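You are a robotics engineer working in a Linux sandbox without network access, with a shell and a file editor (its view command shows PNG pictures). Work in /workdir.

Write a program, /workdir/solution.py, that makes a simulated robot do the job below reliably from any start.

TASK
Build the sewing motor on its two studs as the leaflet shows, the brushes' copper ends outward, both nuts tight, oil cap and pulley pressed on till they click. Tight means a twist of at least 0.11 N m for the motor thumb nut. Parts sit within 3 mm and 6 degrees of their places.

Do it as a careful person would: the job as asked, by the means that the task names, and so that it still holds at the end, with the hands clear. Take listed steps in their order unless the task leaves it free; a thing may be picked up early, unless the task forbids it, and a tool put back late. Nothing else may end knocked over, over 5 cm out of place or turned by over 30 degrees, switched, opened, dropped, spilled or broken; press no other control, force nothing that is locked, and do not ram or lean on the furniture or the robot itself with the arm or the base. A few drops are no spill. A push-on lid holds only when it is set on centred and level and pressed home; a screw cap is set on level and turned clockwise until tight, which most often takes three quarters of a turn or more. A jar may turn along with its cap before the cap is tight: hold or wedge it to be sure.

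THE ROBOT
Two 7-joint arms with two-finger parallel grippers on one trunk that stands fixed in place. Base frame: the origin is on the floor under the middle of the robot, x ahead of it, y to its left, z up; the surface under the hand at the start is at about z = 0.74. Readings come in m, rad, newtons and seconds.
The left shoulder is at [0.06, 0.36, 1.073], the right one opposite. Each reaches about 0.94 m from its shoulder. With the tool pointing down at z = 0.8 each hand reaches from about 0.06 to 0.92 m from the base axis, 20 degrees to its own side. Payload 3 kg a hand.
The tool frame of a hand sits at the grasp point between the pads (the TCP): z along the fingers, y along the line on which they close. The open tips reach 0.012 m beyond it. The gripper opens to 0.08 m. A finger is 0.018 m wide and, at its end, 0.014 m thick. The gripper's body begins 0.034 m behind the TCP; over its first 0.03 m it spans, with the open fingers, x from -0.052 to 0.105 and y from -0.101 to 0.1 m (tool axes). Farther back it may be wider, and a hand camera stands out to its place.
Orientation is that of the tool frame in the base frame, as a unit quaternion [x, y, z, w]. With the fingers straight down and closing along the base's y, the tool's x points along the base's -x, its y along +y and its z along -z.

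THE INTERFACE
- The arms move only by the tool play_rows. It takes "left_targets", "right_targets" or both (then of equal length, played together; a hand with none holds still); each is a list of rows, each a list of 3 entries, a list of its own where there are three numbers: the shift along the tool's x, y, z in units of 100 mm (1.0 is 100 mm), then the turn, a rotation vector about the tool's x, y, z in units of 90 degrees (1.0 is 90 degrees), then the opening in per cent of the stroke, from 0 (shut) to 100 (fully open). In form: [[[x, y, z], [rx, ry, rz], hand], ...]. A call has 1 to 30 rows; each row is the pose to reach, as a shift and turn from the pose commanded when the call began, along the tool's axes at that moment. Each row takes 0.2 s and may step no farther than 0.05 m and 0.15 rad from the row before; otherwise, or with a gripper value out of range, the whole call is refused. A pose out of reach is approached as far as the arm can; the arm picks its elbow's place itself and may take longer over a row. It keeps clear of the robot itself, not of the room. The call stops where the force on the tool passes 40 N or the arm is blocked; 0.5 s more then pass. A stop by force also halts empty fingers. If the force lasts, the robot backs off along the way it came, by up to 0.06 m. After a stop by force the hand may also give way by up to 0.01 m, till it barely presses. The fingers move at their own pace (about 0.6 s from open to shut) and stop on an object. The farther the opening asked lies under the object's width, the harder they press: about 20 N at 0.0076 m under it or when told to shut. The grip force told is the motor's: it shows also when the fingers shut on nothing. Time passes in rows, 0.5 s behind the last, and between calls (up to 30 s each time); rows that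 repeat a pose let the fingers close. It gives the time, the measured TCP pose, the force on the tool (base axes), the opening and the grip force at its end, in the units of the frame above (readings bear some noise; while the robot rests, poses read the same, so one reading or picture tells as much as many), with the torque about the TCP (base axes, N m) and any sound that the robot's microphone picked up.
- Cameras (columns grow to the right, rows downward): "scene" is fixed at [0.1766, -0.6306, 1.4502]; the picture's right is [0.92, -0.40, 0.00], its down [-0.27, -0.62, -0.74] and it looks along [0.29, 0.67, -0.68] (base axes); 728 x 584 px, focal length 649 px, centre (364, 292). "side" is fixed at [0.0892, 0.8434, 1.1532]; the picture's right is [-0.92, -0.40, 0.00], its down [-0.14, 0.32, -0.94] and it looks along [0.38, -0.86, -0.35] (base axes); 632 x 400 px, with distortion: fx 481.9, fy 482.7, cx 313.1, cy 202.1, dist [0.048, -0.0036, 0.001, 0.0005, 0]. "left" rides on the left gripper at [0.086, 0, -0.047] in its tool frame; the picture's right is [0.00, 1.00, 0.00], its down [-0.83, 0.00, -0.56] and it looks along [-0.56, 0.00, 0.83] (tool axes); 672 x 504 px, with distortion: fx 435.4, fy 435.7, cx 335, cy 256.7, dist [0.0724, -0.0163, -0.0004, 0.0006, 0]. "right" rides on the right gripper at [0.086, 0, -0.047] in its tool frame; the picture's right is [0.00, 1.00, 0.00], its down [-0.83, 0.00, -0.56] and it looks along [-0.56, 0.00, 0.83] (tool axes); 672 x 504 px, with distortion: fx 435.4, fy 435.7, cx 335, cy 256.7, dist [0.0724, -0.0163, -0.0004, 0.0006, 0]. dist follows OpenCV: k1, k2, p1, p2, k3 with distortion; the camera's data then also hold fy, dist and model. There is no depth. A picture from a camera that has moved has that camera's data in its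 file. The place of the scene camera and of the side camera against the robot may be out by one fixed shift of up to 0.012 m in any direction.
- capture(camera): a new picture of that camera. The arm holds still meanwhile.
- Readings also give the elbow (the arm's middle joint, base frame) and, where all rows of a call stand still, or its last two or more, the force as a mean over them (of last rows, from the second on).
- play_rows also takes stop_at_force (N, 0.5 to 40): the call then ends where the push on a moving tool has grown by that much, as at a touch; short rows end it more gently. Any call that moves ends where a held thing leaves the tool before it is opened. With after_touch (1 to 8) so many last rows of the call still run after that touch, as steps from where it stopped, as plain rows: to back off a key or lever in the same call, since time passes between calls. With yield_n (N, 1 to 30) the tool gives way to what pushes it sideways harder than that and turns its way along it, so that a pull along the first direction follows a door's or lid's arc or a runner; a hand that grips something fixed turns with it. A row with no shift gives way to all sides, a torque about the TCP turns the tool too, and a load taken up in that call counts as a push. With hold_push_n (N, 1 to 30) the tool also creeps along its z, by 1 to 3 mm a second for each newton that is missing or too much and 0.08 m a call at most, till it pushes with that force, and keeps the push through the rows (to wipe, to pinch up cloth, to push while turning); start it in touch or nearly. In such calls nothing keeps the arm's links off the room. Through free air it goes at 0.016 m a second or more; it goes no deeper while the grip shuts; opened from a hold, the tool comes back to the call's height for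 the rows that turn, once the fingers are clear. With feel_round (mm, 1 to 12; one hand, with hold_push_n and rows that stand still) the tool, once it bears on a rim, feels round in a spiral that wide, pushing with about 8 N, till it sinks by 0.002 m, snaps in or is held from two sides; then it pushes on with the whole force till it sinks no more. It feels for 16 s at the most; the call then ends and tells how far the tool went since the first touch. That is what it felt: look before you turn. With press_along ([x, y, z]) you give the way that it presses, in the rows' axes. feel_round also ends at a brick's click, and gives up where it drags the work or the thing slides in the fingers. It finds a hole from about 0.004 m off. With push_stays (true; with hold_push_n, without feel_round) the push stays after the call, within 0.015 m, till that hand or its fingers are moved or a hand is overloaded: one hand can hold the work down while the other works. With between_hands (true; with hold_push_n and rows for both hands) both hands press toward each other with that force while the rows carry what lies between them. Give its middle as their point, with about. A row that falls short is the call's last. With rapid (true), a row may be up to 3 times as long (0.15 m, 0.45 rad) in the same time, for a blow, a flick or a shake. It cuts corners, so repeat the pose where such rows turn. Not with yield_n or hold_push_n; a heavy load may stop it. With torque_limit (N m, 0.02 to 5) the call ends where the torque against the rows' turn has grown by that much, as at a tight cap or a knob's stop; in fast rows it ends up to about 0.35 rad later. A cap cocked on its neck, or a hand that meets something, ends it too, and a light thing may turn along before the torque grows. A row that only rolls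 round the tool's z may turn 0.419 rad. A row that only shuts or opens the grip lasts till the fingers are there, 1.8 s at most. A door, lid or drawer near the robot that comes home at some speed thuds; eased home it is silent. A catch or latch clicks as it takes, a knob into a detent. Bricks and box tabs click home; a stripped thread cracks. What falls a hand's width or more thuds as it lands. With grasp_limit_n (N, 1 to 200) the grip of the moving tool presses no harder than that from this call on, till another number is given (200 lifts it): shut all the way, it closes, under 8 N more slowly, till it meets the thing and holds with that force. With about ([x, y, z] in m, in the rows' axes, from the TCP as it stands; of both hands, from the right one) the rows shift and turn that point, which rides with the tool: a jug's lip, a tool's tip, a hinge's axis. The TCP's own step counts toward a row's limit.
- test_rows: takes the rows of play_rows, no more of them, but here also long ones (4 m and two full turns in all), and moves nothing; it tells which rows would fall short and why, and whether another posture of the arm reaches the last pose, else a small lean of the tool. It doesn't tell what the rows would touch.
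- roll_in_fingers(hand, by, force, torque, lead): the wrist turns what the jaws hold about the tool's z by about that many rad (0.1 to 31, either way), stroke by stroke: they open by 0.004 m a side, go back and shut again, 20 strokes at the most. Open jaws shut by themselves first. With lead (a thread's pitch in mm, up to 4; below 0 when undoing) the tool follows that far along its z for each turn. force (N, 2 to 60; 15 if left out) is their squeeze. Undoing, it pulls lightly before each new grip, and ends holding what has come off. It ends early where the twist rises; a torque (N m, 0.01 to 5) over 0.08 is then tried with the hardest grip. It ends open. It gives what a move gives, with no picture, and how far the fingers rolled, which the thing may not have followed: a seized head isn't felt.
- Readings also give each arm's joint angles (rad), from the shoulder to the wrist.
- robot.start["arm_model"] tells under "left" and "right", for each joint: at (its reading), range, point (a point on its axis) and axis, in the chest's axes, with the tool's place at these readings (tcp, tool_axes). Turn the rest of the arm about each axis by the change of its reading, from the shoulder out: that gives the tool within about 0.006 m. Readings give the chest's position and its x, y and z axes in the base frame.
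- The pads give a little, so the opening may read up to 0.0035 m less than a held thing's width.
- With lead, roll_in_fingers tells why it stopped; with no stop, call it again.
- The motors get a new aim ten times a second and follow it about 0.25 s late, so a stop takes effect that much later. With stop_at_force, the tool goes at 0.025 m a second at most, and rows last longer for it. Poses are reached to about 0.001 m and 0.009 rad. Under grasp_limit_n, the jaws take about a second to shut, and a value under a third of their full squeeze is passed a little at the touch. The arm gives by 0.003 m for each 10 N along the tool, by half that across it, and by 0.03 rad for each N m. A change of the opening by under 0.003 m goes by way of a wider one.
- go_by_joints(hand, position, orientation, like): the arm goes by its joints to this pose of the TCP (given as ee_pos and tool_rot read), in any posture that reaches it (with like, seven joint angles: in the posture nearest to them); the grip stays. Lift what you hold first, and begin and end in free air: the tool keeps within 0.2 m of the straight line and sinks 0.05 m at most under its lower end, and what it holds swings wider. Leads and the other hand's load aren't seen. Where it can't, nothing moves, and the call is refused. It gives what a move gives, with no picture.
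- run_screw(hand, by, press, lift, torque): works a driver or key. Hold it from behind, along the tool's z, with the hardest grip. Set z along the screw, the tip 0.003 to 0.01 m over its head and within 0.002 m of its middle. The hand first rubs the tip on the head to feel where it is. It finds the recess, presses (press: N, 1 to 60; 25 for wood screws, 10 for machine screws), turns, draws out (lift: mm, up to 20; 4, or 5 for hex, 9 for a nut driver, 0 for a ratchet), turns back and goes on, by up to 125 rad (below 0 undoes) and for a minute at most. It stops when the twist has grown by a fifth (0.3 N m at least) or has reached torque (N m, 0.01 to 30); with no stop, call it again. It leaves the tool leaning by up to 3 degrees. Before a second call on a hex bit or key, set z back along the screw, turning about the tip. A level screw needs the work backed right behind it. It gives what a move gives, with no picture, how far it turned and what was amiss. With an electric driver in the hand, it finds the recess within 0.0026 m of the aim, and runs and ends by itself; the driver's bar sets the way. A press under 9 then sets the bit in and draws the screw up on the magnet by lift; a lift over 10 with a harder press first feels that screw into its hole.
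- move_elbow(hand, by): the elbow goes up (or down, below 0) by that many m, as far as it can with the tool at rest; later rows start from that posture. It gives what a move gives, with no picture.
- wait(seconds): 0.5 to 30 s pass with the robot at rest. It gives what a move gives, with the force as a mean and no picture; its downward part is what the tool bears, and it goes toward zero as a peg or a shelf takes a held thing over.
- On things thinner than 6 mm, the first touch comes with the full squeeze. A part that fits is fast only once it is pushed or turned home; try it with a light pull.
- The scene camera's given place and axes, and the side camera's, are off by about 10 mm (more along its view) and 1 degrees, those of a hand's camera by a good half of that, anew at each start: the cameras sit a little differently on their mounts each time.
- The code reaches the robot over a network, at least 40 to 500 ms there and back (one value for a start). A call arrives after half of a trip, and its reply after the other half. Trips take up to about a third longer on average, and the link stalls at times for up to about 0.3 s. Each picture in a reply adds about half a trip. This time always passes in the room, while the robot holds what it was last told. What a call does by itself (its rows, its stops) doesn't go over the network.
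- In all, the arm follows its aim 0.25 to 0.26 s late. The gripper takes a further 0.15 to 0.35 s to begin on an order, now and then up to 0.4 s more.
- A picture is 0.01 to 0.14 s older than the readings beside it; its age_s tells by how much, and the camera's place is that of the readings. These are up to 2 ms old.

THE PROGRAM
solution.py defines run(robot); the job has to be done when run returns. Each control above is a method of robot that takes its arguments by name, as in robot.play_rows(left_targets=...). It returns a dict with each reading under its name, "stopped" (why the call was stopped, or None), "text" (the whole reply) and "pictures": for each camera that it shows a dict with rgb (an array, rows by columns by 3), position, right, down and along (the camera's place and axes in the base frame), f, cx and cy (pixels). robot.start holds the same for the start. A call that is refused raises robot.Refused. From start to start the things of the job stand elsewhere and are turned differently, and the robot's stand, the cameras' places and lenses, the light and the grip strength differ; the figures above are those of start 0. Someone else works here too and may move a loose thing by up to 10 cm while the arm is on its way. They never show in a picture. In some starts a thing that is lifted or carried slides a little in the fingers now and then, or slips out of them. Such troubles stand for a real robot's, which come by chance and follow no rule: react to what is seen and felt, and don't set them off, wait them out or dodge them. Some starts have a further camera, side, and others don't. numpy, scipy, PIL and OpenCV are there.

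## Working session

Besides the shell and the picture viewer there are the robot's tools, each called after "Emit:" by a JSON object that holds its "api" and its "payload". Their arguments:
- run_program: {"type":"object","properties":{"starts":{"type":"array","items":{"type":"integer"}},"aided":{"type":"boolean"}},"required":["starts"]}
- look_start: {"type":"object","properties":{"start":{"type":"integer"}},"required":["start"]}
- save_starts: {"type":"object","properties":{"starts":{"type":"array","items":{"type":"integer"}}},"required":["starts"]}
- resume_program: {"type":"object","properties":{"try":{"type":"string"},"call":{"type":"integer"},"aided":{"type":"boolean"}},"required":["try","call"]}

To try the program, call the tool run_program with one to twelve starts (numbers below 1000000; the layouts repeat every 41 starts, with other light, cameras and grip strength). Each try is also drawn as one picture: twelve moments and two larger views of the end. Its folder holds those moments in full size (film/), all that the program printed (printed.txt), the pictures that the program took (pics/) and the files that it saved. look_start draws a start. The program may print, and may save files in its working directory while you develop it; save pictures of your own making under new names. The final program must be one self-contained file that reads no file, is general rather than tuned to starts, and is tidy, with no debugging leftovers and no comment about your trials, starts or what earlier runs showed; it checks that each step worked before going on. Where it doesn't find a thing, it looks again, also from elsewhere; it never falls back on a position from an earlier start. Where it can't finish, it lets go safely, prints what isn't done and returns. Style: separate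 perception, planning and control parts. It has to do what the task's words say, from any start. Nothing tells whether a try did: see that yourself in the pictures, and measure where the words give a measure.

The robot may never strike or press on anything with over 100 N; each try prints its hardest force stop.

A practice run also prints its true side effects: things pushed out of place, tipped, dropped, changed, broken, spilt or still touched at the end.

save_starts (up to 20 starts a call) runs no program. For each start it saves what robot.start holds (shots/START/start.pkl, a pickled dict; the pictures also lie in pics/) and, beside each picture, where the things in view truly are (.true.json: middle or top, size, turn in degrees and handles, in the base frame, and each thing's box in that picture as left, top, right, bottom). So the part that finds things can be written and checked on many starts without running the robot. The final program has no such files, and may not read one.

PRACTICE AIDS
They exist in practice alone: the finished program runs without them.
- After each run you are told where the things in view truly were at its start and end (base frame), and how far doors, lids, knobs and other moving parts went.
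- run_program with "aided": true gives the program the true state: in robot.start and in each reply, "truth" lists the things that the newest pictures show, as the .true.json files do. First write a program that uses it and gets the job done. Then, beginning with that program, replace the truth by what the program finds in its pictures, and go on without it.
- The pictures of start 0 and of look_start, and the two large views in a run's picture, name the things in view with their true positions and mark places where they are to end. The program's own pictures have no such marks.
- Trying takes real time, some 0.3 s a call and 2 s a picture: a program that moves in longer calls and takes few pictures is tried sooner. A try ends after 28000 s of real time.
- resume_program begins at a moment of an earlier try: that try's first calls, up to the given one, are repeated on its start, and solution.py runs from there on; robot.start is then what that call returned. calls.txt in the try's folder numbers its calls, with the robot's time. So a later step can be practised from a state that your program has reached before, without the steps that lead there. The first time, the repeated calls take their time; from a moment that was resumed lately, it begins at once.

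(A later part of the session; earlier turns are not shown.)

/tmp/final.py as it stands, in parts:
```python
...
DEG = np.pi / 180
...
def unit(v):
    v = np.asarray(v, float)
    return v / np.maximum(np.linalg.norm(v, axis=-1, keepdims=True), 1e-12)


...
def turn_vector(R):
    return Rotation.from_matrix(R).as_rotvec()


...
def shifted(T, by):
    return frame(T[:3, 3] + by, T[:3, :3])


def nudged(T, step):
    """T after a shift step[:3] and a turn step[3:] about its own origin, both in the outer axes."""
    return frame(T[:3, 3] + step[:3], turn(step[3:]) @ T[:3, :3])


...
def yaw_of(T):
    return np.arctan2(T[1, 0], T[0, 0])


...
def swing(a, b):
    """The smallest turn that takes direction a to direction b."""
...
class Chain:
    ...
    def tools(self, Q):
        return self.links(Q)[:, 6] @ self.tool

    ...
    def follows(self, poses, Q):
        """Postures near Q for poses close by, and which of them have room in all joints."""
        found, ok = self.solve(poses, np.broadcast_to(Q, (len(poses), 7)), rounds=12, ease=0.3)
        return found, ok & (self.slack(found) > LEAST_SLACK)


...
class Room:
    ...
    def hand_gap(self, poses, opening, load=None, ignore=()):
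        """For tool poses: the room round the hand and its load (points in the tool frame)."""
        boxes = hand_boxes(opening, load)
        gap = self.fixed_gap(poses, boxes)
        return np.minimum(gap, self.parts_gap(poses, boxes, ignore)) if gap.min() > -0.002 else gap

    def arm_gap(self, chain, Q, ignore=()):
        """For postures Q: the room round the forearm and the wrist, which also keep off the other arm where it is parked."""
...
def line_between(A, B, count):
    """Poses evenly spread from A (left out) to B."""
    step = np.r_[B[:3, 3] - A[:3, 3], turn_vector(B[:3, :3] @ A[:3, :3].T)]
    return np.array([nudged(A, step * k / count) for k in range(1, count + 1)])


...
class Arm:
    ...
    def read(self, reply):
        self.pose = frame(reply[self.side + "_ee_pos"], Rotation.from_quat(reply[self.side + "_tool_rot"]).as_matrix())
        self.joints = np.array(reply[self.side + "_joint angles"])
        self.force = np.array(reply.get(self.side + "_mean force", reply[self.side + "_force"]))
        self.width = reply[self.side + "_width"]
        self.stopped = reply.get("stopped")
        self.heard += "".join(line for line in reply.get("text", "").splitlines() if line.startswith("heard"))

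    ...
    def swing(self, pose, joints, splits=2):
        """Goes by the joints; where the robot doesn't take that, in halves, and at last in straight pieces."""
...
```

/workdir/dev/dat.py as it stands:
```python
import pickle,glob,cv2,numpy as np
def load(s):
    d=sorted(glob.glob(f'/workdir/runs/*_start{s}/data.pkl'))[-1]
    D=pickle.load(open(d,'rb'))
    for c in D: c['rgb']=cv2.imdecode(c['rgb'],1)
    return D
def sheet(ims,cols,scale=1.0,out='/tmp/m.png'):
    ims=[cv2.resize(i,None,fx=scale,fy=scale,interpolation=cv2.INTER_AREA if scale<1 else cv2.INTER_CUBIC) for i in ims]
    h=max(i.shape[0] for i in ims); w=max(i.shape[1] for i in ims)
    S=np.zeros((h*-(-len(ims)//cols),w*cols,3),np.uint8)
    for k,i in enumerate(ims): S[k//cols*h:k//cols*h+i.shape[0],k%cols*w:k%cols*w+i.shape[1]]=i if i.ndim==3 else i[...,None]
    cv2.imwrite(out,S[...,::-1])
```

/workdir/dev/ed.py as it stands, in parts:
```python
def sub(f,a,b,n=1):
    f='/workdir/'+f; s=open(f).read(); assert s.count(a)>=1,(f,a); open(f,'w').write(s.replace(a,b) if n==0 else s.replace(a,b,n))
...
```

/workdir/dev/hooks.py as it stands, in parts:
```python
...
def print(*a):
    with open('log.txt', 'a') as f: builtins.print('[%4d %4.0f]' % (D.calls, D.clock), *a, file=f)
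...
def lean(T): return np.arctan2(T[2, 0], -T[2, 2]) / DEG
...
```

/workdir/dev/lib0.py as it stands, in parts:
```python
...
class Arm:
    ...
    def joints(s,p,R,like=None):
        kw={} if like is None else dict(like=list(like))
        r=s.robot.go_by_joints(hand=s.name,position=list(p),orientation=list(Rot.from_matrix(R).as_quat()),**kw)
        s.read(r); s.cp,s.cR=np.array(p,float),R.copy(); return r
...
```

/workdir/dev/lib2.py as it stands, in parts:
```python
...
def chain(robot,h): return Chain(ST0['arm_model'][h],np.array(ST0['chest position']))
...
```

```bash
cd /workdir; cat dev/t12.py; echo ------; cat dev/r12.sh dev/r8.sh; echo ------; cat dev/t31.py; echo -----; cat dev/lk.py; echo ----; cat dev/x3.py; cat dev/lg.sh
```

```text
# planner test on found poses
exec(open('/workdir/dev/p0.py').read())
F=pickle.load(open('/workdir/dev/found.pkl','rb')); KN={k.name:k for k in LOOSE}
class R0:
    def __init__(s,k): s.start=pickle.load(open('/workdir/shots/0/start.pkl','rb'))
def scene(s):
    room=Room(); room.board=tboard(s); room.leaflet=F['leaflet',s]; motor=Motor(Part(BASE,CAL[s]['base']))
    room.parts=[motor.base]+[Part(k,room.board@frame(np.array(p)*MM),True) for k,p in PEGS]; room.stand=room.parts[-1]
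    room.parts+=[Part(KN[n],T) for n,T,m,r in F[s]]
    rb=R0(s); arms=[Arm(rb,h) for h in('left','right')]
    return room,motor,arms
def lean(T): return np.arctan2(T[2,0],-T[2,2])/DEG
if __name__=='__main__':
  for s in range(*map(int,sys.argv[1:])):
    room,motor,arms=scene(s); t=time.time(); out=[]
    for st in STEPS:
        c=[p for p in room.parts if p.kind is st.kind and p not in motor.parts]
        if not c: out.append('MISSING '+st.name); continue
        part=min(c,key=lambda p:tilt_of(p.pose))
        for n in range(5):
            try: pl=plan_step(room,arms,motor,st,[part])
            except Trouble as e: out.append('**%s: %s'%(st.name,e)); break
            pl.arm.joints=pl.pick.posture
            if pl.put is None:
                if pl.pick.cost>3.5 or pl.pick.opening-pl.hold.width<0.008: out.append('(%s c%.1f o%.0f)'%(st.name,pl.pick.cost,1e3*(pl.pick.opening-pl.hold.width)))
                break
            out.append('%s[%s %s t%.0f l%.0f>%.0f d%.0f c%.0f]'%(('' if pl.part is part else 'BLOCK')+'SKEW'*pl.hold.askew+'SHAFT'*bool(pl.part.kind is ARMATURE and pl.hold.width<0.02),pl.part.kind.name.split()[-1],pl.arm.side[0],tilt_of(pl.part.pose)/DEG,lean(pl.pick.pose),lean(pl.put.pose),tilt_of(pl.down)/DEG,pl.pick.cost))
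            pl.part.pose=settled(room,pl.part.shape,pl.down); pl.part.on_peg=pl.part.kind is ARMATURE and tilt_of(pl.down)<0.5
        part.pose=motor.seat(st); motor.parts.append(part)
    print(s,'%.0fs'%(time.time()-t),' '.join(out),flush=True)
------
export OMP_NUM_THREADS=1 OPENBLAS_NUM_THREADS=1; (python dev/t12.py 41 61 > /tmp/a12.txt 2>&1 &  python dev/t12.py 61 81 > /tmp/b12.txt 2>&1; wait); cat /tmp/a12.txt /tmp/b12.txt
export OMP_NUM_THREADS=1 OPENBLAS_NUM_THREADS=1; rm -f /tmp/found*.pkl; (timeout 1500 python dev/t8.py 41 61 > /tmp/a.txt 2>&1 &  timeout 1500 python dev/t8.py 61 81 > /tmp/b.txt 2>&1; wait); cat /tmp/a.txt /tmp/b.txt | sed -E 's/( (stack|armature|shield|plate|cap|bush|brush) 0\.[4-9][0-9],?)//g; s/ (nut|pulley) 0\.[4-9][0-9] r0,?( |$)/ /g; s/ (nut|pulley) 0\.[4-9][0-9] r0,?( |$)/ /g'
------
exec(open('/workdir/dev/lk.py').read().split("if __name__")[0])
ims=[]
for a in sys.argv[2:]:
    v=look(sys.argv[1],int(a))
    ims.append(draw(v,[(p.shape,p.pose) for p in v.room.parts]))
    print([(t['name'],mm(t['centre']),mm(t['size']) if 'size' in t else '') for t in v.truth if 'stand' in t['name'] or 'field' in t['name']])
    print(desc(v.room.stand))
sheet(ims,2,1.0)
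-----
# loads looks of dev runs
exec(open('/workdir/dev/p0.py').read())
run=None
_h=open('/workdir/dev/hooks.py').read()
exec(_h[:_h.index('def saved_look')].replace("def print(*a)","def _p(*a)").replace('precision=2','precision=4'))
def rdir(r): return sorted(glob.glob('/workdir/runs/%s*'%r))[-1]
def look(r,n):
    d=undump('%s/looks/%04d.pkl'%(rdir(r),n)); v=View.__new__(View); v.__dict__.update(d['f']); v.rgb=cv2.imdecode(d['png'],1); v.mask_fingers()
    for k in ('load','room','motor','truth','tag','aim'): setattr(v,k,d[k])
    D.truth=v.truth
    return v
def looks(r): return sorted(int(os.path.basename(f)[:4]) for f in glob.glob(rdir(r)+'/looks/*.pkl'))
def items(v):
    out=[(p.shape,p.pose) for p in (v.motor.parts if v.motor else [])]
    return out+([(v.load.shape,v.tool@v.load.in_hand)] if v.load else [])
def raw(v,gamma=0.7): return (255*(v.rgb/255.)**gamma).astype(np.uint8)
if __name__=='__main__' and len(sys.argv)>2 and sys.argv[0].endswith('lk.py'):
    ims=[]
    for a in sys.argv[2:]:
        v=look(sys.argv[1],int(a.rstrip('o'))); im=draw(v,items(v)) if a.endswith('o') else raw(v)
        im=np.ascontiguousarray(im); cv2.putText(im,a+' '+v.tag,(5,20),0,0.6,(255,255,0),2); ims.append(im)
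    sheet(ims,2 if len(ims)<=4 else 3,1.0 if len(ims)<=4 else 0.75)
----
def more_twist(r, self, arm, step, height):
    middle = arm.aim; start = middle @ upright((0, 0, 0), -STROKE / 2)
    if not any('nut' in t['name'] and np.linalg.norm(np.array(t['centre']) - middle[:3, 3]) < 0.03 for t in D.truth): return
    for twist, pace in ((0.15, 5), (0.15, 10), (0.18, 10), (0.22, 10), (0.3, 20), (0.5, 20)):
        back = line_between(arm.aim, start, 5)
        arm.play([(arm.aim, NUT_OPENING)] + [(pose, NUT_OPENING) for pose in back] + [(start, NUT_OPENING), (start, 0)])
        angle = min(100, pace * 8) * DEG
        arm.play([(pose, 0) for pose in line_between(arm.aim, start @ upright(Z * 0.0008, angle), round(angle / pace / DEG))], torque_limit=twist)
    arm.grip(NUT_OPENING); arm.move(middle)
def all_cameras(self, arm, step, height):
    for c in list(arm.robot.start['pictures']): arm.robot.capture(camera=c)
    print('  truth has', [t['name'] for t in D.truth])
wrapf(Builder, 'screw_down', before=all_cameras, after=more_twist)
#!/bin/bash
# lg.sh RUN from to [width]: log lines of calls from..to
f=$(ls -d /workdir/runs/$1* | tail -1)/log.txt
awk -v a=$2 -v b=$3 '{ if (match($0,/^\[ *[0-9]+/)) n=substr($0,2,RLENGTH-1)+0; if (n>=a && n<=b) print }' $f | sed -e 's/stopped ([a-z]* hand): //' -e 's/  */ /g' -e 's/\[ /[/g' -e 's/ \]/]/g' -e 's/ T \[[^]]*\]//' -e 's/FORCE.*measured one/FORCE/' -e 's/play_rows //' -e 's/ (the readings are from.*//'| cut -c1-${4:-170}
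```

```bash
cd /workdir; cat src/f_kin.py; cat dev/t8.py; cat dev/mock1.py; ls runs | tail -30; du -sh runs
```

```text
# ======================================================================================
# Planning: reach
# ======================================================================================

LEAST_SLACK = 0.06


def grip_axes(heading, lean=0.0):
    """Tool axes with the fingers down and the camera towards heading; a lean raises the camera's side."""
    return turn(Z * heading) @ turn(Y * -lean) @ np.diag([1.0, -1.0, -1.0])


class Chain:
    """The joints of one arm."""

    def __init__(self, model, chest):
        self.home = np.array(model["at"])
        self.low, self.high = np.array(model["range"]).T
        self.axes = unit(model["axis"])
        self.pivots = np.array(model["point"]) + chest
        self.tool = frame(np.array(model["tcp"]) + chest, np.array(model["tool_axes"]).T)
        self.side = np.sign(self.pivots[0, 1])
        self.cross = np.array([np.cross(np.eye(3), a) for a in self.axes])

    def links(self, Q):
        """For postures Q (n x 7): how each link has moved from the home posture (n x 7 x 4 x 4)."""
        a = (Q - self.home)[..., None, None]
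        steps = np.zeros(Q.shape + (4, 4))
        steps[..., :3, :3] = np.eye(3) + np.sin(a) * self.cross + (1 - np.cos(a)) * (self.cross @ self.cross)
        steps[..., :3, 3] = self.pivots - (steps[..., :3, :3] @ self.pivots[..., None])[..., 0]
        steps[..., 3, 3] = 1
        for k in range(1, 7):
            steps[:, k] = steps[:, k - 1] @ steps[:, k]
        return steps

    def tools(self, Q):
        return self.links(Q)[:, 6] @ self.tool

    def solve(self, poses, Q, rounds=25, ease=0.0):
        """Postures near Q that put the tool at poses, and which of them do; ease steers clear of the limits."""
        Q = np.array(Q, float)
        for k in range(rounds + 1):
            L = self.links(Q)
            T = L[:, 6] @ self.tool
            miss = np.c_[poses[:, :3, 3] - T[:, :3, 3], turn_vector(poses[:, :3, :3] @ T[:, :3, :3].transpose(0, 2, 1))]
            if k == rounds or (not ease and np.abs(miss).max() < 1e-4):
                return Q, np.abs(miss).max(1) < 1e-3
            axes = (L[..., :3, :3] @ self.axes[..., None])[..., 0]
            pivots = (L[..., :3, :3] @ self.pivots[..., None])[..., 0] + L[..., :3, 3]
            J = np.concatenate([np.cross(axes, T[:, None, :3, 3] - pivots), axes], -1)
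            pull = np.zeros_like(Q)
            if ease and k < rounds - 4:
                pull = ease * (np.maximum(self.low + 0.6 - Q, 0) - np.maximum(Q - self.high + 0.6, 0))
                pull[:, 2] -= 0.05 * ease * Q[:, 2]
            Jt = J.transpose(0, 2, 1)
            wanted = miss[..., None] - Jt @ pull[..., None]
            step = pull + (J @ np.linalg.solve(Jt @ J + 3e-4 * np.eye(6), wanted))[..., 0]
            step /= np.maximum(1, np.abs(step).max(1, keepdims=True) / 0.45)
            Q = np.clip(Q + step, self.low, self.high)

    def slack(self, Q):
        """How far the postures stay from the joints' limits and from a straight elbow."""
        return np.minimum(np.minimum(Q - self.low, self.high - Q).min(-1), Q[..., 3] - 0.45)

    def seeds(self, pose):
        """Elbow-up postures from which to look for a pose."""
        way = pose[:3, 3] - 0.2 * pose[:3, 2] - self.pivots[0]
        bearing = -self.side * np.arctan2(way[1], way[0])
        spin = wrap(bearing + self.side * (yaw_of(pose) + np.pi) + 0.8) - 0.8
        spins = [spin] + [s for s in (spin - 2 * np.pi, spin + 2 * np.pi) if self.low[6] - 0.7 < s < self.high[6] + 0.7]
        return np.clip([[bearing - swivel, 0.3, swivel, 2.0, 0, 0.8, s] for s in spins for swivel in (0, 0.9, -0.9)],
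                       self.low, self.high)

    def balls(self, Q):
        """Balls that cover the forearm and the wrist: their centres (n x m x 3) and radii."""
        L = self.links(Q)
        elbow, wrist = ((L[:, k, :3, :3] @ self.pivots[k]) + L[:, k, :3, 3] for k in (3, 5))
        across = L[:, 5, :3, :3] @ self.axes[5]
        centres = [elbow, (2 * elbow + wrist) / 3, (elbow + 2 * wrist) / 3, wrist + 0.06 * across, wrist - 0.06 * across,
                   wrist, (L[:, 6] @ self.tool @ [0, 0, -0.2, 1])[:, :3]]
        return np.stack(centres, 1), np.array([0.09, 0.085, 0.1, 0.07, 0.07, 0.07, 0.07])

    def postures(self, poses, now):
        """For each pose, a posture with room in all joints and near the present one, and its cost (inf: none).

        Reaching far over to the other side, and close to the other arm, costs extra.
        """
        seeds = [self.seeds(T) for T in poses]
        owner = np.repeat(np.arange(len(poses)), [len(s) for s in seeds])
        Q, ok = self.solve(poses[owner], np.vstack(seeds), rounds=18, ease=0.6)
        slack = self.slack(Q)
        cost = 6 * np.maximum(0.4 - slack, 0) + 0.3 * np.abs(Q[:, 2]) + 0.4 * np.abs(Q[:, 4]) + 0.12 * np.abs(Q - now).sum(1)
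        flange = (poses[owner] @ [0, 0, -0.15, 1])[:, :2] * [1, -self.side]
        cost += 6 * np.maximum(flange[:, 1] - 0.17, 0) + 30 * np.maximum(0.28 - np.linalg.norm(flange - SHOULDERS[0], axis=1), 0)
        cost[~ok | (slack < LEAST_SLACK)] = np.inf
        best = [np.flatnonzero(owner == k)[cost[owner == k].argmin()] for k in range(len(poses))]
        return Q[best], cost[best]

    def follows(self, poses, Q):
        """Postures near Q for poses close by, and which of them have room in all joints."""
        found, ok = self.solve(poses, np.broadcast_to(Q, (len(poses), 7)), rounds=12, ease=0.3)
        return found, ok & (self.slack(found) > LEAST_SLACK)
exec(open('/workdir/dev/p0.py').read())
NAME={'lower':BASE,'bearing':BUSH,'brush plate':PLATE,'carbon':BRUSH,'field':FIELD,'upper':SHIELD,'cap':CAP,'armature':ARMATURE}
def kind_of(t): return next((NAME[n] for n in NAME if n in t['name']),None)
def setup(s):
    cams,V=calviews(s); W=[v for v in V if v.tag=='mid']
    room=Room(); room.board=tboard(s); room.leaflet=find_leaflet([v for v in V if v.tag in('high','mid')],room.board); balance_colours(W)
    known=[Part(BASE,CAL[s]['base'])]+[Part(k,room.board@frame(np.array(p)*MM)) for k,p in PEGS]
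    return room,V,W,known
def tall(W):
    out=[]
    for v in W:
        for t in v.truth:
            if kind_of(t) and not any(u['name']==t['name'] and np.linalg.norm(np.array(u['centre'])-t['centre'])<.003 for u in out): out.append(t)
    return out
def lab(c,TT):
    u=min(TT,key=lambda u:np.linalg.norm(c.middle[:2]-u['centre'][:2])); d=np.linalg.norm(c.middle[:2]-u['centre'][:2])*1000
    r=[r is c.rest for r in c.kind.rests].index(True); n=c.kind.name.split()[-1]
    if c.kind in(NUT,PULLEY): return '%s %.2f r%d%s%s'%(n,c.merit,r,'t' if c.tip else '',' ON '+u['name'] if d<8 else '')
    tl=tilt_of(c.pose)/DEG
    ok=kind_of(u) is c.kind and d<2.5 and abs(tl-u['tilt'])<3.5
    return '%s %.2f'%(n,c.merit) if ok else '**%s %.2f r%d tilt%.0f (%s d%.0f t%d)'%(n,c.merit,r,tl,u['name'],d,u['tilt'])
if __name__=='__main__':
  out={}
  for s in range(*map(int,sys.argv[1:])):
    room,V,W,known=setup(s); TT=tall(W); t=time.time()
    F=find_parts(room,W,LOOSE,known)
    print(s,'%.0fs'%(time.time()-t),len(F),', '.join(lab(c,TT) for c in F),flush=True)
    out[s]=[(c.kind.name,c.pose,c.merit,[r is c.rest for r in c.kind.rests].index(True)) for c in F]
  pickle.dump(out,open(f'/tmp/found{sys.argv[1]}.pkl','wb'))
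# control-flow test: perfect arms, stubbed perception, random troubles
exec(open('/workdir/dev/t12.py').read().split("if __name__")[0])
import random,traceback
P=float(os.environ.get('P',0.06))
def luck(p=1): return random.random()<P*p
class Mock:
    class Refused(Exception): pass
    def __init__(s):
        s.start=pickle.load(open('/workdir/shots/0/start.pkl','rb')); s.st=dict(s.start); s.n=0; s.want=0.02; s.strokes=0
        s.C={h:Chain(s.start['arm_model'][h],np.array(s.start['chest position'])) for h in ('left','right')}
    def T(s,h): return frame(s.st[h+'_ee_pos'],Rotation.from_quat(s.st[h+'_tool_rot']).as_matrix())
    def set(s,h,T,q):
        Q,ok=s.C[h].solve(T[None],np.array([q]),ease=0.2)
        if not ok[0]: T=s.C[h].tools(Q)[0]
        s.st[h+'_ee_pos']=T[:3,3]; s.st[h+'_tool_rot']=Rotation.from_matrix(T[:3,:3]).as_quat(); s.st[h+'_joint angles']=Q[0]
    def play_rows(s,**kw):
        h='left' if 'left_targets' in kw else 'right'; rows=kw[h+'_targets']; r=rows[-1]; s.n+=1; s.st['stopped']=None; s.st['text']=''
        assert 1<=len(rows)<=30; prev=np.eye(4)
        for x in rows:
            T=frame(np.array(x[0])*0.1,turn(np.array(x[1])*np.pi/2)); d,a=gap_between(prev,T); v=turn_vector(prev[:3,:3].T@T[:3,:3])
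            assert d<=0.05 and a<=(0.419 if np.hypot(*v[:2])<0.02 and d<0.002 else 0.15),(d,a,v); prev=T
        if kw.get('stop_at_force',0)>4 and luck(): s.st['stopped']='force'; r=rows[len(rows)//2]
        if kw.get('stop_at_force',0)>20 and not luck(3): s.st['text']='heard: snap'
        if 'torque_limit' in kw:
            s.strokes+=1
            if s.strokes>4 and not luck(2): s.st['stopped']='torque'; r=rows[0]
        s.set(h,s.T(h)@frame(np.array(r[0])*0.1,turn(np.array(r[1])*np.pi/2)),s.st[h+'_joint angles'])
        w=r[2]*0.0008
        s.st[h+'_width']=w if w>0 else (s.want if s.st[h+'_width']>0 else 0)
        return s.st
    def go_by_joints(s,hand,position,orientation,like):
        s.n+=1; s.st['stopped']=None; s.set(hand,frame(position,Rotation.from_quat(orientation).as_matrix()),like)
        if luck(0.3) and any(a.load for a in bench.arms if a.side==hand):
            s.st[hand+'_width']=0; a=[a for a in bench.arms if a.load][0]; lost.append(a.load.kind)
        return s.st
    def wait(s,seconds): return s.st
    def capture(s,camera): return dict(pictures=s.start['pictures'])
class V:
    def __init__(s,pic,cam,tcp,w): s.tool=[a for a in bench.arms if a.camera is cam][0].pose
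View=V
def resight(room,view,part):
    if luck(0.5): lost.append(part.kind); return None
    p=Part(part.kind,part.pose,part.on_peg); p.merit=0.6; return p
def measure_gripped(view,part,askew): return inverse(view.tool)@part.pose
def measure_load(view,load,screens=()): return frame(Z*0.003,turn(Y*0.1))@load.in_hand if luck(0.5) else load.in_hand
def measure_motor(view,motor,load=None): return not luck()
def measure_plate(*a): pass
def measure_shaft(*a): pass
def find_base(room,views,known=()): return bench.motor.base
def measure_seated(view,motor,step):
    p=Part(step.kind,shifted(motor.seat(step),Z*0.004*luck(5))); p.merit=0.1 if luck(3) else 0.5; return p
def refresh(self,views):
    for kind in set(s.kind for s in STEPS):
        if sum(s.kind is kind for s in STEPS[len(self.motor.parts)-1:])>len(self.loose(kind)) and not luck(6):
            p=Part(kind,np.eye(4)); sp=free_spots(self.room,p,self.motor,self.arms)
            p.pose=self.room.rest_pose(kind.shape,turn(Z*random.random()*6)@random.choice(kind.rests),random.choice(sp)); self.room.parts.append(p); print('   refound',kind.name,round(tilt_of(p.pose)/DEG))
Bench.refresh=refresh
_c=Builder.close_on
def close_on(s,arm,part,pick,hold): rb.want=hold.width-0.0005; rb.strokes=0; return _c(s,arm,part,pick,hold)
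Builder.close_on=close_on
for s in map(int,sys.argv[1:]):
    random.seed(s); lost=[]; rb=Mock(); bench=Bench(rb); bench.room,bench.motor,_=scene(s); t=time.time()
    for a in bench.arms: a.move(shifted(a.aim,Z*(1.14-a.aim[2,3])))
    print('====',s)
    try: build(bench)
    except Exception: traceback.print_exc()
    print(s,'calls',rb.n,'%.0fs'%(time.time()-t),flush=True)
026_start125
026_start126
026_start127
026_start128
026_start131
026_start141
026_start142
026_start143
026_start151
026_start155
026_start160
027_start0
028_start28
029_start124
029_start125
029_start126
029_start127
029_start128
029_start141
029_start142
029_start143
029_start151
029_start155
029_start160
030_start141
031_start141
032_start141
033_start141
034_start141
035_start141
3.0G	runs
```

```bash
cd /workdir; df -h /workdir | tail -1; sed -i 's/room.stand=room.parts\[-1\]/room.set_stand(room.parts[-1])/' dev/t12.py; sed -i '/print(desc(v.room.stand))/d' dev/t31.py; cat dev/p0.py; export OMP_NUM_THREADS=1 OPENBLAS_NUM_THREADS=1; (timeout 400 python dev/mock1.py 41 45 > /tmp/m1.txt 2>&1 & timeout 400 python dev/mock1.py 46 60 > /tmp/m2.txt 2>&1; wait); cut -c1-160 /tmp/m1.txt /tmp/m2.txt | grep -v refound | tail -70
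```

```text
/dev/vda        252G  4.8G   77G   6% /
exec(open('/workdir/dev/all.py').read()); sys.path.insert(0,'/workdir/dev')
from dat import *
TR=pickle.load(open('/workdir/dev/truth.pkl','rb'))
def views_of(s,mounts=None):
    cams={h:Camera(h) for h in ('left','right')}; V=[]
    if mounts:
        for h in cams: cams[h].mount=mounts[h]
    for c in load(s):
        v=View(c,cams[c['hand']],c['tcp'][:3,3],c['width']); v.tag=c['tag']; v.of=c.get('of'); v.truth=c['truth']; V.append(v)
    return cams,V
def tget(s,n): return [t for t in TR[s] if n in t['name']]
def tboard(s): return frame(np.array(tget(s,'fan')[0]['centre'])*[1,1,0]+[0.015,0.125,BOARD_Z])
def tbase(s):
    b=tget(s,'lower')[0]; return upright([*b['centre'][:2],BOARD_Z],b['yaw']*DEG)
def draw(v,items,zoom=1,box=None,gamma=0.7,screens=()):
    im=(255*(v.rgb/255.)**gamma).astype(np.uint8)
    im[cv2.morphologyEx(v.usable,cv2.MORPH_GRADIENT,np.ones((2,2),np.uint8))>0]=(0,255,255)
    o=np.zeros(2)
    if box is not None:
        c,r=box; o=np.round(np.array(c)-r); im=cv2.warpAffine(im,np.array([[1,0,-o[0]],[0,1,-o[1]]],float),(2*r,2*r))
    im=cv2.resize(im,None,fx=zoom,fy=zoom,interpolation=cv2.INTER_CUBIC)
    for sh,T in items:
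        O=Outline.of(v,sh,T,screens,most=3000)
        if len(O.points)<2: continue
        s=O.support(T)
        for p,w in zip(O.placed(T)[0],s): cv2.circle(im,tuple(np.round(((p-o+0.5)*zoom-0.5)*8).astype(int)),6,(0,255,0) if w>0.3 else (255,0,255),-1,cv2.LINE_AA,3)
    return im
CAL=pickle.load(open('/workdir/dev/cal.pkl','rb')) if os.path.exists('/workdir/dev/cal.pkl') else {}
def calviews(s):
    cams,V=views_of(s,CAL[s]['mounts'])
    for v,T in zip(V,CAL[s]['tools']): v.tool=T
    return cams,V
def nearviews(name):
    C=pickle.load(open('/workdir/dev/near.pkl','rb')); out=[]
    for s,i,t,f,png,m,h in C[[k for k in C if name in k][0]]:
        v=View.__new__(View); v.__dict__.update(f); v.rgb=cv2.imdecode(png,1); v.camera=Camera(h); v.camera.mount=m; v.mask_fingers(); v.s=s; v.of=t; out.append(v)
    return out
==== 41
fan: the fan has slid in the fingers
first nut: the first nut has slid in the fingers
The motor is built.
41 calls 396 21s
==== 45
lower bush: the fingers didn't get round the bearing bush
upper wick: the upper wick has slid in the fingers
second nut: the fingers didn't get round the thumb nut
pulley: the fingers didn't get round the pulley
pulley: no clear way for the left arm
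pulley: no clear way for the left arm
pulley: no clear way for the left arm
pulley: no clear way for the left arm
pulley: no clear way for the left arm
The motor is built.
45 calls 520 40s
==== 46
first brush: the fingers didn't get round the carbon brush
upper shield: the upper shield slipped out
The motor is built.
46 calls 446 30s
==== 60
first sleeve: the stud sleeve slipped out
second sleeve: the fingers didn't get round the stud sleeve
pulley: the fingers didn't get round the pulley
The motor is built.
60 calls 438 27s
```

```bash
cd /workdir; export OMP_NUM_THREADS=1 OPENBLAS_NUM_THREADS=1; cat > /tmp/mk.py <<'E'
src=open('/workdir/dev/mock1.py').read()
pre,post=src.split("for s in map(int,sys.argv[1:]):")
exec(pre)
_pr=plan_route
def plan_route(room,arm,goal,posture):
    try: return _pr(room,arm,goal,posture)
    except Trouble:
        print('  NOROUTE',arm.side,'load',arm.load and arm.load.kind.name,'from',np.round(arm.aim[:3,3],3),'lean %.0f yaw %.0f'%(lean(arm.aim),yaw_of(arm.aim)/DEG),np.round(arm.joints,2),'to',np.round(goal[:3,3],3),'lean %.0f yaw %.0f'%(lean(goal),yaw_of(goal)/DEG),np.round(posture,2))
        traceback.print_stack(limit=4)
        raise
exec("for s in map(int,sys.argv[1:]):"+post)
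E
python /tmp/mk.py 45 2>&1 | cut -c1-260 | head -50
```

```text
  File "/workdir/src/n_job.py", line 259, in transfer
    self.set_down(plan.arm, plan.hold, plan.put, plan.down)
  File "/workdir/src/n_job.py", line 77, in set_down
    arm.travel(self.room, put.hover, put.posture)
  File "/workdir/src/k_arm.py", line 135, in travel
    for pose, joints in plan_route(room, self, goal, posture):
  File "/tmp/mk.py", line 9, in plan_route
    traceback.print_stack(limit=4)
  File "/workdir/src/n_job.py", line 105, in free_hand
    self.set_down(arm)
  File "/workdir/src/n_job.py", line 77, in set_down
    arm.travel(self.room, put.hover, put.posture)
  File "/workdir/src/k_arm.py", line 135, in travel
    for pose, joints in plan_route(room, self, goal, posture):
  File "/tmp/mk.py", line 9, in plan_route
    traceback.print_stack(limit=4)
  File "/workdir/src/n_job.py", line 105, in free_hand
    self.set_down(arm)
  File "/workdir/src/n_job.py", line 77, in set_down
    arm.travel(self.room, put.hover, put.posture)
  File "/workdir/src/k_arm.py", line 135, in travel
    for pose, joints in plan_route(room, self, goal, posture):
  File "/tmp/mk.py", line 9, in plan_route
    traceback.print_stack(limit=4)
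  File "/workdir/src/n_job.py", line 105, in free_hand
    self.set_down(arm)
  File "/workdir/src/n_job.py", line 77, in set_down
    arm.travel(self.room, put.hover, put.posture)
  File "/workdir/src/k_arm.py", line 135, in travel
    for pose, joints in plan_route(room, self, goal, posture):
  File "/tmp/mk.py", line 9, in plan_route
    traceback.print_stack(limit=4)
  File "/workdir/src/n_job.py", line 105, in free_hand
    self.set_down(arm)
  File "/workdir/src/n_job.py", line 77, in set_down
    arm.travel(self.room, put.hover, put.posture)
  File "/workdir/src/k_arm.py", line 135, in travel
    for pose, joints in plan_route(room, self, goal, posture):
  File "/tmp/mk.py", line 9, in plan_route
    traceback.print_stack(limit=4)
==== 45
lower bush: the fingers didn't get round the bearing bush
upper wick: the upper wick has slid in the fingers
second nut: the fingers didn't get round the thumb nut
pulley: the fingers didn't get round the pulley
  NOROUTE left load pulley from [0.322 0.186 0.809] lean 39 yaw -90 [-1.09  0.82  1.39  2.77  1.84 -0.14 -0.11] to [ 0.486 -0.139  0.81 ] lean -30 yaw -0 [ 0.71  0.9   0.08  1.36  0.31  1.28 -2.52]
pulley: no clear way for the left arm
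  NOROUTE left load pulley from [0.322 0.186 0.809] lean 39 yaw -90 [-1.09  0.82  1.39  2.77  1.84 -0.14 -0.11] to [ 0.447 -0.179  0.809] lean 39 yaw 180 [0.47 1.09 0.54 1.21 0.03 1.4  0.84]
pulley: no clear way for the left arm
  NOROUTE left load pulley from [0.322 0.186 0.809] lean 39 yaw -90 [-1.09  0.82  1.39  2.77  1.84 -0.14 -0.11] to [0.487 0.261 0.809] lean 39 yaw 180 [0.16 0.51 0.03 2.08 0.11 1.22 0.11]
```

```bash
cd /workdir; export OMP_NUM_THREADS=1 OPENBLAS_NUM_THREADS=1; cat > /tmp/mk.py <<'E'
src=open('/workdir/dev/mock1.py').read()
pre,post=src.split("for s in map(int,sys.argv[1:]):")
exec(pre)
_pr=plan_route
def plan_route(room,arm,goal,posture):
    try: return _pr(room,arm,goal,posture)
    except Trouble:
        print('low',arm.chain.low,'high',arm.chain.high)
        print('pivot',arm.chain.pivots[0], 'gap now',room.hand_gap(arm.aim[None],arm.span,arm.load_points),room.arm_gap(arm.chain,arm.joints[None]))
        pose=arm.aim
        outward = unit((pose[:3, 3] - arm.chain.pivots[0]) * [1, 1, 0])
        for level in (0.86,0.93,0.99,1.06):
          for reach in (0, 0.05, -0.05, 0.1):
            line = line_between(pose, shifted(pose, Z * (level - pose[2, 3]) + reach * outward), 10 if reach else 4)
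            Q, ok = arm.chain.follows(line, arm.joints)
            print(level,reach,ok.astype(int),np.round(Q[-1],2),np.round(room.hand_gap(line,arm.span,arm.load_points).min(),3))
        raise SystemExit
exec("for s in map(int,sys.argv[1:]):"+post)
E
python /tmp/mk.py 45 2>&1 | cut -c1-260 | head -30
```

```text
==== 45
lower bush: the fingers didn't get round the bearing bush
upper wick: the upper wick has slid in the fingers
second nut: the fingers didn't get round the thumb nut
pulley: the fingers didn't get round the pulley
low [-2.8623 -1.7279 -2.8623  0.1047 -2.8623 -0.576  -3.6477] high [2.8623 1.7279 2.8623 3.0369 2.8623 3.1241 2.0769]
pivot [0.0601 0.36   1.0729] gap now [0.03] [0.1422]
0.86 0 [1 1 1 1] [-1.23  0.97  1.58  2.73  2.09 -0.37 -0.34] 0.03
0.86 0.05 [1 1 1 1 1 1 1 1 1 1] [-1.07  1.01  1.51  2.58  2.07 -0.41 -0.32] 0.03
0.86 -0.05 [1 1 1 1 1 1 1 1 1 1] [-1.41  0.96  1.64  2.86  2.15 -0.34 -0.44] 0.03
0.86 0.1 [1 1 1 1 1 1 1 1 1 1] [-0.92  1.06  1.45  2.41  2.11 -0.46 -0.37] 0.02
0.93 0 [1 1 1 0] [-1.34  1.02  1.8   2.68  2.34 -0.53 -0.47] 0.03
0.93 0.05 [1 1 1 1 1 1 1 1 0 0] [-1.16  1.01  1.71  2.53  2.31 -0.55 -0.45] 0.03
0.93 -0.05 [1 1 1 1 1 1 1 1 1 0] [-1.53  1.05  1.89  2.82  2.39 -0.54 -0.53] 0.03
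0.93 0.1 [1 1 1 1 1 1 1 0 0 0] [-0.99  1.02  1.61  2.36  2.31 -0.57 -0.47] 0.029
0.99 0 [1 1 0 0] [-1.39  1.03  1.96  2.62  2.51 -0.58 -0.53] 0.03
0.99 0.05 [1 1 1 1 1 1 0 0 0 0] [-1.22  0.99  1.85  2.47  2.48 -0.58 -0.52] 0.03
0.99 -0.05 [1 1 1 1 1 1 0 0 0 0] [-1.58  1.08  2.07  2.75  2.57 -0.58 -0.57] 0.03
0.99 0.1 [1 1 1 1 1 0 0 0 0 0] [-1.05  0.97  1.74  2.3   2.48 -0.58 -0.55] 0.03
1.06 0 [1 0 0 0] [-1.42  1.04  2.13  2.51  2.65 -0.58 -0.54] 0.03
1.06 0.05 [1 1 1 1 0 0 0 0 0 0] [-1.26  0.98  2.01  2.36  2.62 -0.58 -0.54] 0.03
1.06 -0.05 [1 1 1 1 0 0 0 0 0 0] [-1.59  1.12  2.25  2.63  2.71 -0.58 -0.56] 0.03
1.06 0.1 [1 1 1 1 0 0 0 0 0 0] [-1.09  0.94  1.88  2.2   2.6  -0.58 -0.57] 0.03
low [-2.8623 -1.7279 -2.8623  0.1047 -2.8623 -0.576  -3.6477] high [2.8623 1.7279 2.8623 3.0369 2.8623 3.1241 2.0769]
pivot [0.0601 0.36   1.0729] gap now [0.03] [0.1422]
0.86 0 [1 1 1 1] [-1.23  0.97  1.58  2.73  2.09 -0.37 -0.34] 0.03
0.86 0.05 [1 1 1 1 1 1 1 1 1 1] [-1.07  1.01  1.51  2.58  2.07 -0.41 -0.32] 0.03
0.86 -0.05 [1 1 1 1 1 1 1 1 1 1] [-1.41  0.96  1.64  2.86  2.15 -0.34 -0.44] 0.03
0.86 0.1 [1 1 1 1 1 1 1 1 1 1] [-0.92  1.06  1.45  2.41  2.11 -0.46 -0.37] 0.02
0.93 0 [1 1 1 0] [-1.34  1.02  1.8   2.68  2.34 -0.53 -0.47] 0.03
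```

```bash
cd /workdir; export OMP_NUM_THREADS=1 OPENBLAS_NUM_THREADS=1; cat dev/ed.py; python - <<'E'
exec(open('/workdir/dev/ed.py').read())
sub('h_route.py','''        for reach in (0, 0.05, -0.05, 0.1):
            line = line_between(pose, shifted(pose, Z * (level - pose[2, 3]) + reach * outward), 10 if reach else 4)
''','''        plumb = turn_vector(swing(pose[:3, 2], -Z))
        for share, reach in itertools.product((0, 1), (0, 0.05, -0.05, 0.1)):
            top = nudged(pose, np.r_[Z * (level - pose[2, 3]) + reach * outward, share * plumb])
            line = line_between(pose, top, 10 if reach or share else 4)
''')
E
python dev/mock1.py 45 2>&1 | cut -c1-200 | tail
```

```text
def sub(f,a,b,n=1):
    f='/workdir/'+f; s=open(f).read(); assert s.count(a)>=1,(f,a); open(f,'w').write(s.replace(a,b) if n==0 else s.replace(a,b,n))
def cut(f,a,b,new):
    f='/workdir/'+f; s=open(f).read(); i=s.index(a); j=s.index(b,i) if b else len(s); open(f,'w').write(s[:i]+new+s[j:])
upper wick: the upper wick has slid in the fingers
second nut: the fingers didn't get round the thumb nut
pulley: the fingers didn't get round the pulley
pulley: no clear way for the left arm
pulley: no clear way for the left arm
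pulley: no clear way for the left arm
pulley: no clear way for the left arm
pulley: no clear way for the left arm
The motor is built.
45 calls 520 40sTraceback (most recent call last):
  File "<stdin>", line 2, in <module>
  File "<string>", line 2, in sub
FileNotFoundError: [Errno 2] No such file or directory: '/workdir/h_route.py'
```

```bash
cd /workdir; export OMP_NUM_THREADS=1 OPENBLAS_NUM_THREADS=1; sed -i "s#f='/workdir/'+f#f='/workdir/'+('' if '/' in f else 'src/')+f#" dev/ed.py; python - <<'E'
exec(open('/workdir/dev/ed.py').read())
sub('h_route.py','''        for reach in (0, 0.05, -0.05, 0.1):
            line = line_between(pose, shifted(pose, Z * (level - pose[2, 3]) + reach * outward), 10 if reach else 4)
''','''        plumb = turn_vector(swing(pose[:3, 2], -Z))
        for share, reach in itertools.product((0, 1), (0, 0.05, -0.05, 0.1)):
            top = nudged(pose, np.r_[Z * (level - pose[2, 3]) + reach * outward, share * plumb])
            line = line_between(pose, top, 10 if reach or share else 4)
''')
E
python dev/mock1.py 45 2>&1 | cut -c1-200 | tail
```

```text
upper wick: the upper wick has slid in the fingers
second nut: the fingers didn't get round the thumb nut
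pulley: the fingers didn't get round the pulley
pulley: no clear way for the left arm
pulley: no clear way for the left arm
pulley: no clear way for the left arm
pulley: no clear way for the left arm
pulley: no clear way for the left arm
The motor is built.
45 calls 520 42s
```

```bash
cd /workdir; export OMP_NUM_THREADS=1 OPENBLAS_NUM_THREADS=1; cat > /tmp/mk.py <<'E'
src=open('/workdir/dev/mock1.py').read()
pre,post=src.split("for s in map(int,sys.argv[1:]):")
exec(pre)
_pr=plan_route; _sc=swing_is_clear
def loud(room,arm,start,end):
    Q = start + np.linspace(0, 1, 8 + int(12 * np.abs(end - start).max()))[:, None] * (end - start)
    poses = arm.chain.tools(Q)
    path = poses[:, :3, 3]
    chord = unit(path[-1] - path[0])
    along = np.clip((path - path[0]) @ chord, 0, np.linalg.norm(path[-1] - path[0]))
    print(np.round(path[0],2),np.round(path[-1],2),'dev %.2f sink %.3f'%(np.linalg.norm(path - path[0] - along[:, None] * chord, axis=1).max(), min(path[0, 2], path[-1, 2])-path[:, 2].min()),'gap %.3f %.3f'%(room.hand_gap(poses, arm.span, arm.load_points).min(),room.arm_gap(arm.chain, Q).min()),np.round(start,1),np.round(end,1))
    return _sc(room,arm,start,end)
def plan_route(room,arm,goal,posture):
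    global swing_is_clear
    try: return _pr(room,arm,goal,posture)
    except Trouble:
        swing_is_clear=loud
        try: _pr(room,arm,goal,posture)
        except Trouble: pass
        os._exit(0)
exec("for s in map(int,sys.argv[1:]):"+post)
E
python -u /tmp/mk.py 45 2>&1 | cut -c1-260 | head -50
```

```text
==== 45
lower bush: the fingers didn't get round the bearing bush
upper wick: the upper wick has slid in the fingers
second nut: the fingers didn't get round the thumb nut
pulley: the fingers didn't get round the pulley
[0.32 0.19 0.81] [ 0.49 -0.14  0.81] dev 0.07 sink 0.032 gap -0.044 -0.031 [-1.1  0.8  1.4  2.8  1.8 -0.1 -0.1] [ 0.7  0.9  0.1  1.4  0.3  1.3 -2.5]
[0.32 0.19 0.81] [ 0.49 -0.14  0.86] dev 0.09 sink 0.013 gap -0.030 -0.012 [-1.1  0.8  1.4  2.8  1.8 -0.1 -0.1] [ 0.7  0.8  0.1  1.4  0.3  1.4 -2.5]
[0.32 0.19 0.86] [ 0.49 -0.14  0.81] dev 0.09 sink 0.036 gap -0.044 -0.043 [-1.2  1.   1.6  2.7  2.1 -0.4 -0.3] [ 0.7  0.9  0.1  1.4  0.3  1.3 -2.5]
[0.32 0.19 0.86] [ 0.49 -0.14  0.86] dev 0.10 sink 0.060 gap -0.029 -0.027 [-1.2  1.   1.6  2.7  2.1 -0.4 -0.3] [ 0.7  0.8  0.1  1.4  0.3  1.4 -2.5]
[0.32 0.19 0.81] [ 0.49 -0.14  0.93] dev 0.11 sink 0.005 gap -0.017 0.008 [-1.1  0.8  1.4  2.8  1.8 -0.1 -0.1] [ 0.7  0.7  0.1  1.4  0.3  1.5 -2.5]
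[0.32 0.19 0.86] [ 0.49 -0.14  0.93] dev 0.13 sink 0.038 gap -0.009 -0.005 [-1.2  1.   1.6  2.7  2.1 -0.4 -0.3] [ 0.7  0.7  0.1  1.4  0.3  1.5 -2.5]
[0.32 0.19 0.81] [ 0.49 -0.14  0.99] dev 0.13 sink 0.003 gap -0.008 0.025 [-1.1  0.8  1.4  2.8  1.8 -0.1 -0.1] [ 0.7  0.7  0.1  1.3  0.3  1.6 -2.4]
[0.32 0.19 0.86] [ 0.49 -0.14  0.99] dev 0.15 sink 0.026 gap -0.003 0.013 [-1.2  1.   1.6  2.7  2.1 -0.4 -0.3] [ 0.7  0.7  0.1  1.3  0.3  1.6 -2.4]
[0.32 0.19 0.81] [ 0.49 -0.14  1.06] dev 0.15 sink 0.001 gap -0.021 0.022 [-1.1  0.8  1.4  2.8  1.8 -0.1 -0.1] [ 0.7  0.6  0.1  1.2  0.3  1.7 -2.4]
[0.32 0.19 0.86] [ 0.49 -0.14  1.06] dev 0.18 sink 0.016 gap -0.010 0.014 [-1.2  1.   1.6  2.7  2.1 -0.4 -0.3] [ 0.7  0.6  0.1  1.2  0.3  1.7 -2.4]
[0.32 0.19 0.81] [ 0.49 -0.14  1.13] dev 0.19 sink 0.000 gap -0.011 0.007 [-1.1  0.8  1.4  2.8  1.8 -0.1 -0.1] [ 0.7  0.7  0.1  1.   0.3  1.9 -2.3]
[0.32 0.19 0.86] [ 0.49 -0.14  1.13] dev 0.22 sink 0.007 gap -0.028 -0.003 [-1.2  1.   1.6  2.7  2.1 -0.4 -0.3] [ 0.7  0.7  0.1  1.   0.3  1.9 -2.3]
[0.32 0.19 0.86] [ 0.61 -0.06  0.93] dev 0.05 sink 0.007 gap -0.021 0.016 [-1.2  1.   1.6  2.7  2.1 -0.4 -0.3] [-0.3  0.8  0.8  1.8  1.2  0.8 -1.3]
[0.32 0.19 0.86] [ 0.62 -0.05  0.98] dev 0.07 sink 0.007 gap -0.017 0.032 [-1.2  1.   1.6  2.7  2.1 -0.4 -0.3] [-0.3  0.7  0.8  1.8  1.2  0.8 -1.3]
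[0.32 0.19 0.86] [ 0.63 -0.05  1.04] dev 0.09 sink 0.007 gap -0.005 0.056 [-1.2  1.   1.6  2.7  2.1 -0.4 -0.3] [-0.3  0.6  0.8  1.8  1.2  0.8 -1.3]
[0.32 0.19 0.81] [ 0.58 -0.05  0.92] dev 0.05 sink 0.000 gap -0.004 0.020 [-1.1  0.8  1.4  2.8  1.8 -0.1 -0.1] [-0.2  0.7  0.7  1.9  1.1  0.9 -1.2]
[0.32 0.19 0.81] [ 0.6  -0.05  0.98] dev 0.07 sink 0.000 gap -0.010 0.038 [-1.1  0.8  1.4  2.8  1.8 -0.1 -0.1] [-0.2  0.6  0.7  1.9  1.1  0.9 -1.2]
[0.32 0.19 0.81] [ 0.6  -0.05  1.03] dev 0.09 sink 0.000 gap -0.011 0.065 [-1.1  0.8  1.4  2.8  1.8 -0.1 -0.1] [-0.2  0.5  0.7  1.9  1.1  0.9 -1.2]
[0.32 0.19 0.86] [ 0.57 -0.05  0.89] dev 0.05 sink 0.016 gap -0.017 0.033 [-1.2  1.   1.6  2.7  2.1 -0.4 -0.3] [-0.3  0.8  0.8  2.   1.2  0.7 -1.4]
[0.32 0.19 0.86] [ 0.59 -0.04  0.93] dev 0.06 sink 0.014 gap -0.015 0.051 [-1.2  1.   1.6  2.7  2.1 -0.4 -0.3] [-0.3  0.7  0.8  2.   1.2  0.7 -1.4]
[0.32 0.19 0.86] [ 0.61 -0.04  0.99] dev 0.08 sink 0.013 gap -0.009 0.070 [-1.2  1.   1.6  2.7  2.1 -0.4 -0.3] [-0.3  0.6  0.8  2.   1.2  0.7 -1.4]
[0.32 0.19 0.81] [ 0.55 -0.04  0.88] dev 0.04 sink 0.001 gap -0.021 0.041 [-1.1  0.8  1.4  2.8  1.8 -0.1 -0.1] [-0.2  0.7  0.7  2.   1.1  0.8 -1.2]
[0.32 0.19 0.81] [ 0.57 -0.04  0.93] dev 0.06 sink 0.001 gap -0.015 0.055 [-1.1  0.8  1.4  2.8  1.8 -0.1 -0.1] [-0.2  0.6  0.7  2.   1.1  0.8 -1.2]
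[0.32 0.19 0.81] [ 0.58 -0.03  0.99] dev 0.07 sink 0.001 gap -0.011 0.077 [-1.1  0.8  1.4  2.8  1.8 -0.1 -0.1] [-0.2  0.5  0.7  2.   1.1  0.8 -1.2]
[0.32 0.19 0.86] [ 0.55 -0.04  0.85] dev 0.04 sink 0.018 gap -0.023 0.014 [-1.2  1.   1.6  2.7  2.1 -0.4 -0.3] [-0.3  0.8  0.8  2.   1.2  0.6 -1.4]
[0.32 0.19 0.86] [ 0.57 -0.03  0.9 ] dev 0.05 sink 0.021 gap -0.017 0.049 [-1.2  1.   1.6  2.7  2.1 -0.4 -0.3] [-0.3  0.7  0.8  2.   1.2  0.6 -1.4]
[0.32 0.19 0.86] [ 0.59 -0.03  0.95] dev 0.07 sink 0.018 gap -0.014 0.077 [-1.2  1.   1.6  2.7  2.1 -0.4 -0.3] [-0.3  0.6  0.8  2.   1.2  0.6 -1.4]
[0.32 0.19 0.81] [ 0.53 -0.03  0.85] dev 0.03 sink 0.003 gap -0.008 0.025 [-1.1  0.8  1.4  2.8  1.8 -0.1 -0.1] [-0.2  0.7  0.7  2.   1.1  0.7 -1.3]
[0.32 0.19 0.81] [ 0.55 -0.03  0.9 ] dev 0.05 sink 0.002 gap -0.017 0.058 [-1.1  0.8  1.4  2.8  1.8 -0.1 -0.1] [-0.2  0.6  0.7  2.   1.1  0.7 -1.3]
[0.32 0.19 0.81] [ 0.57 -0.02  0.95] dev 0.06 sink 0.002 gap -0.011 0.081 [-1.1  0.8  1.4  2.8  1.8 -0.1 -0.1] [-0.2  0.5  0.7  2.   1.1  0.7 -1.3]
```

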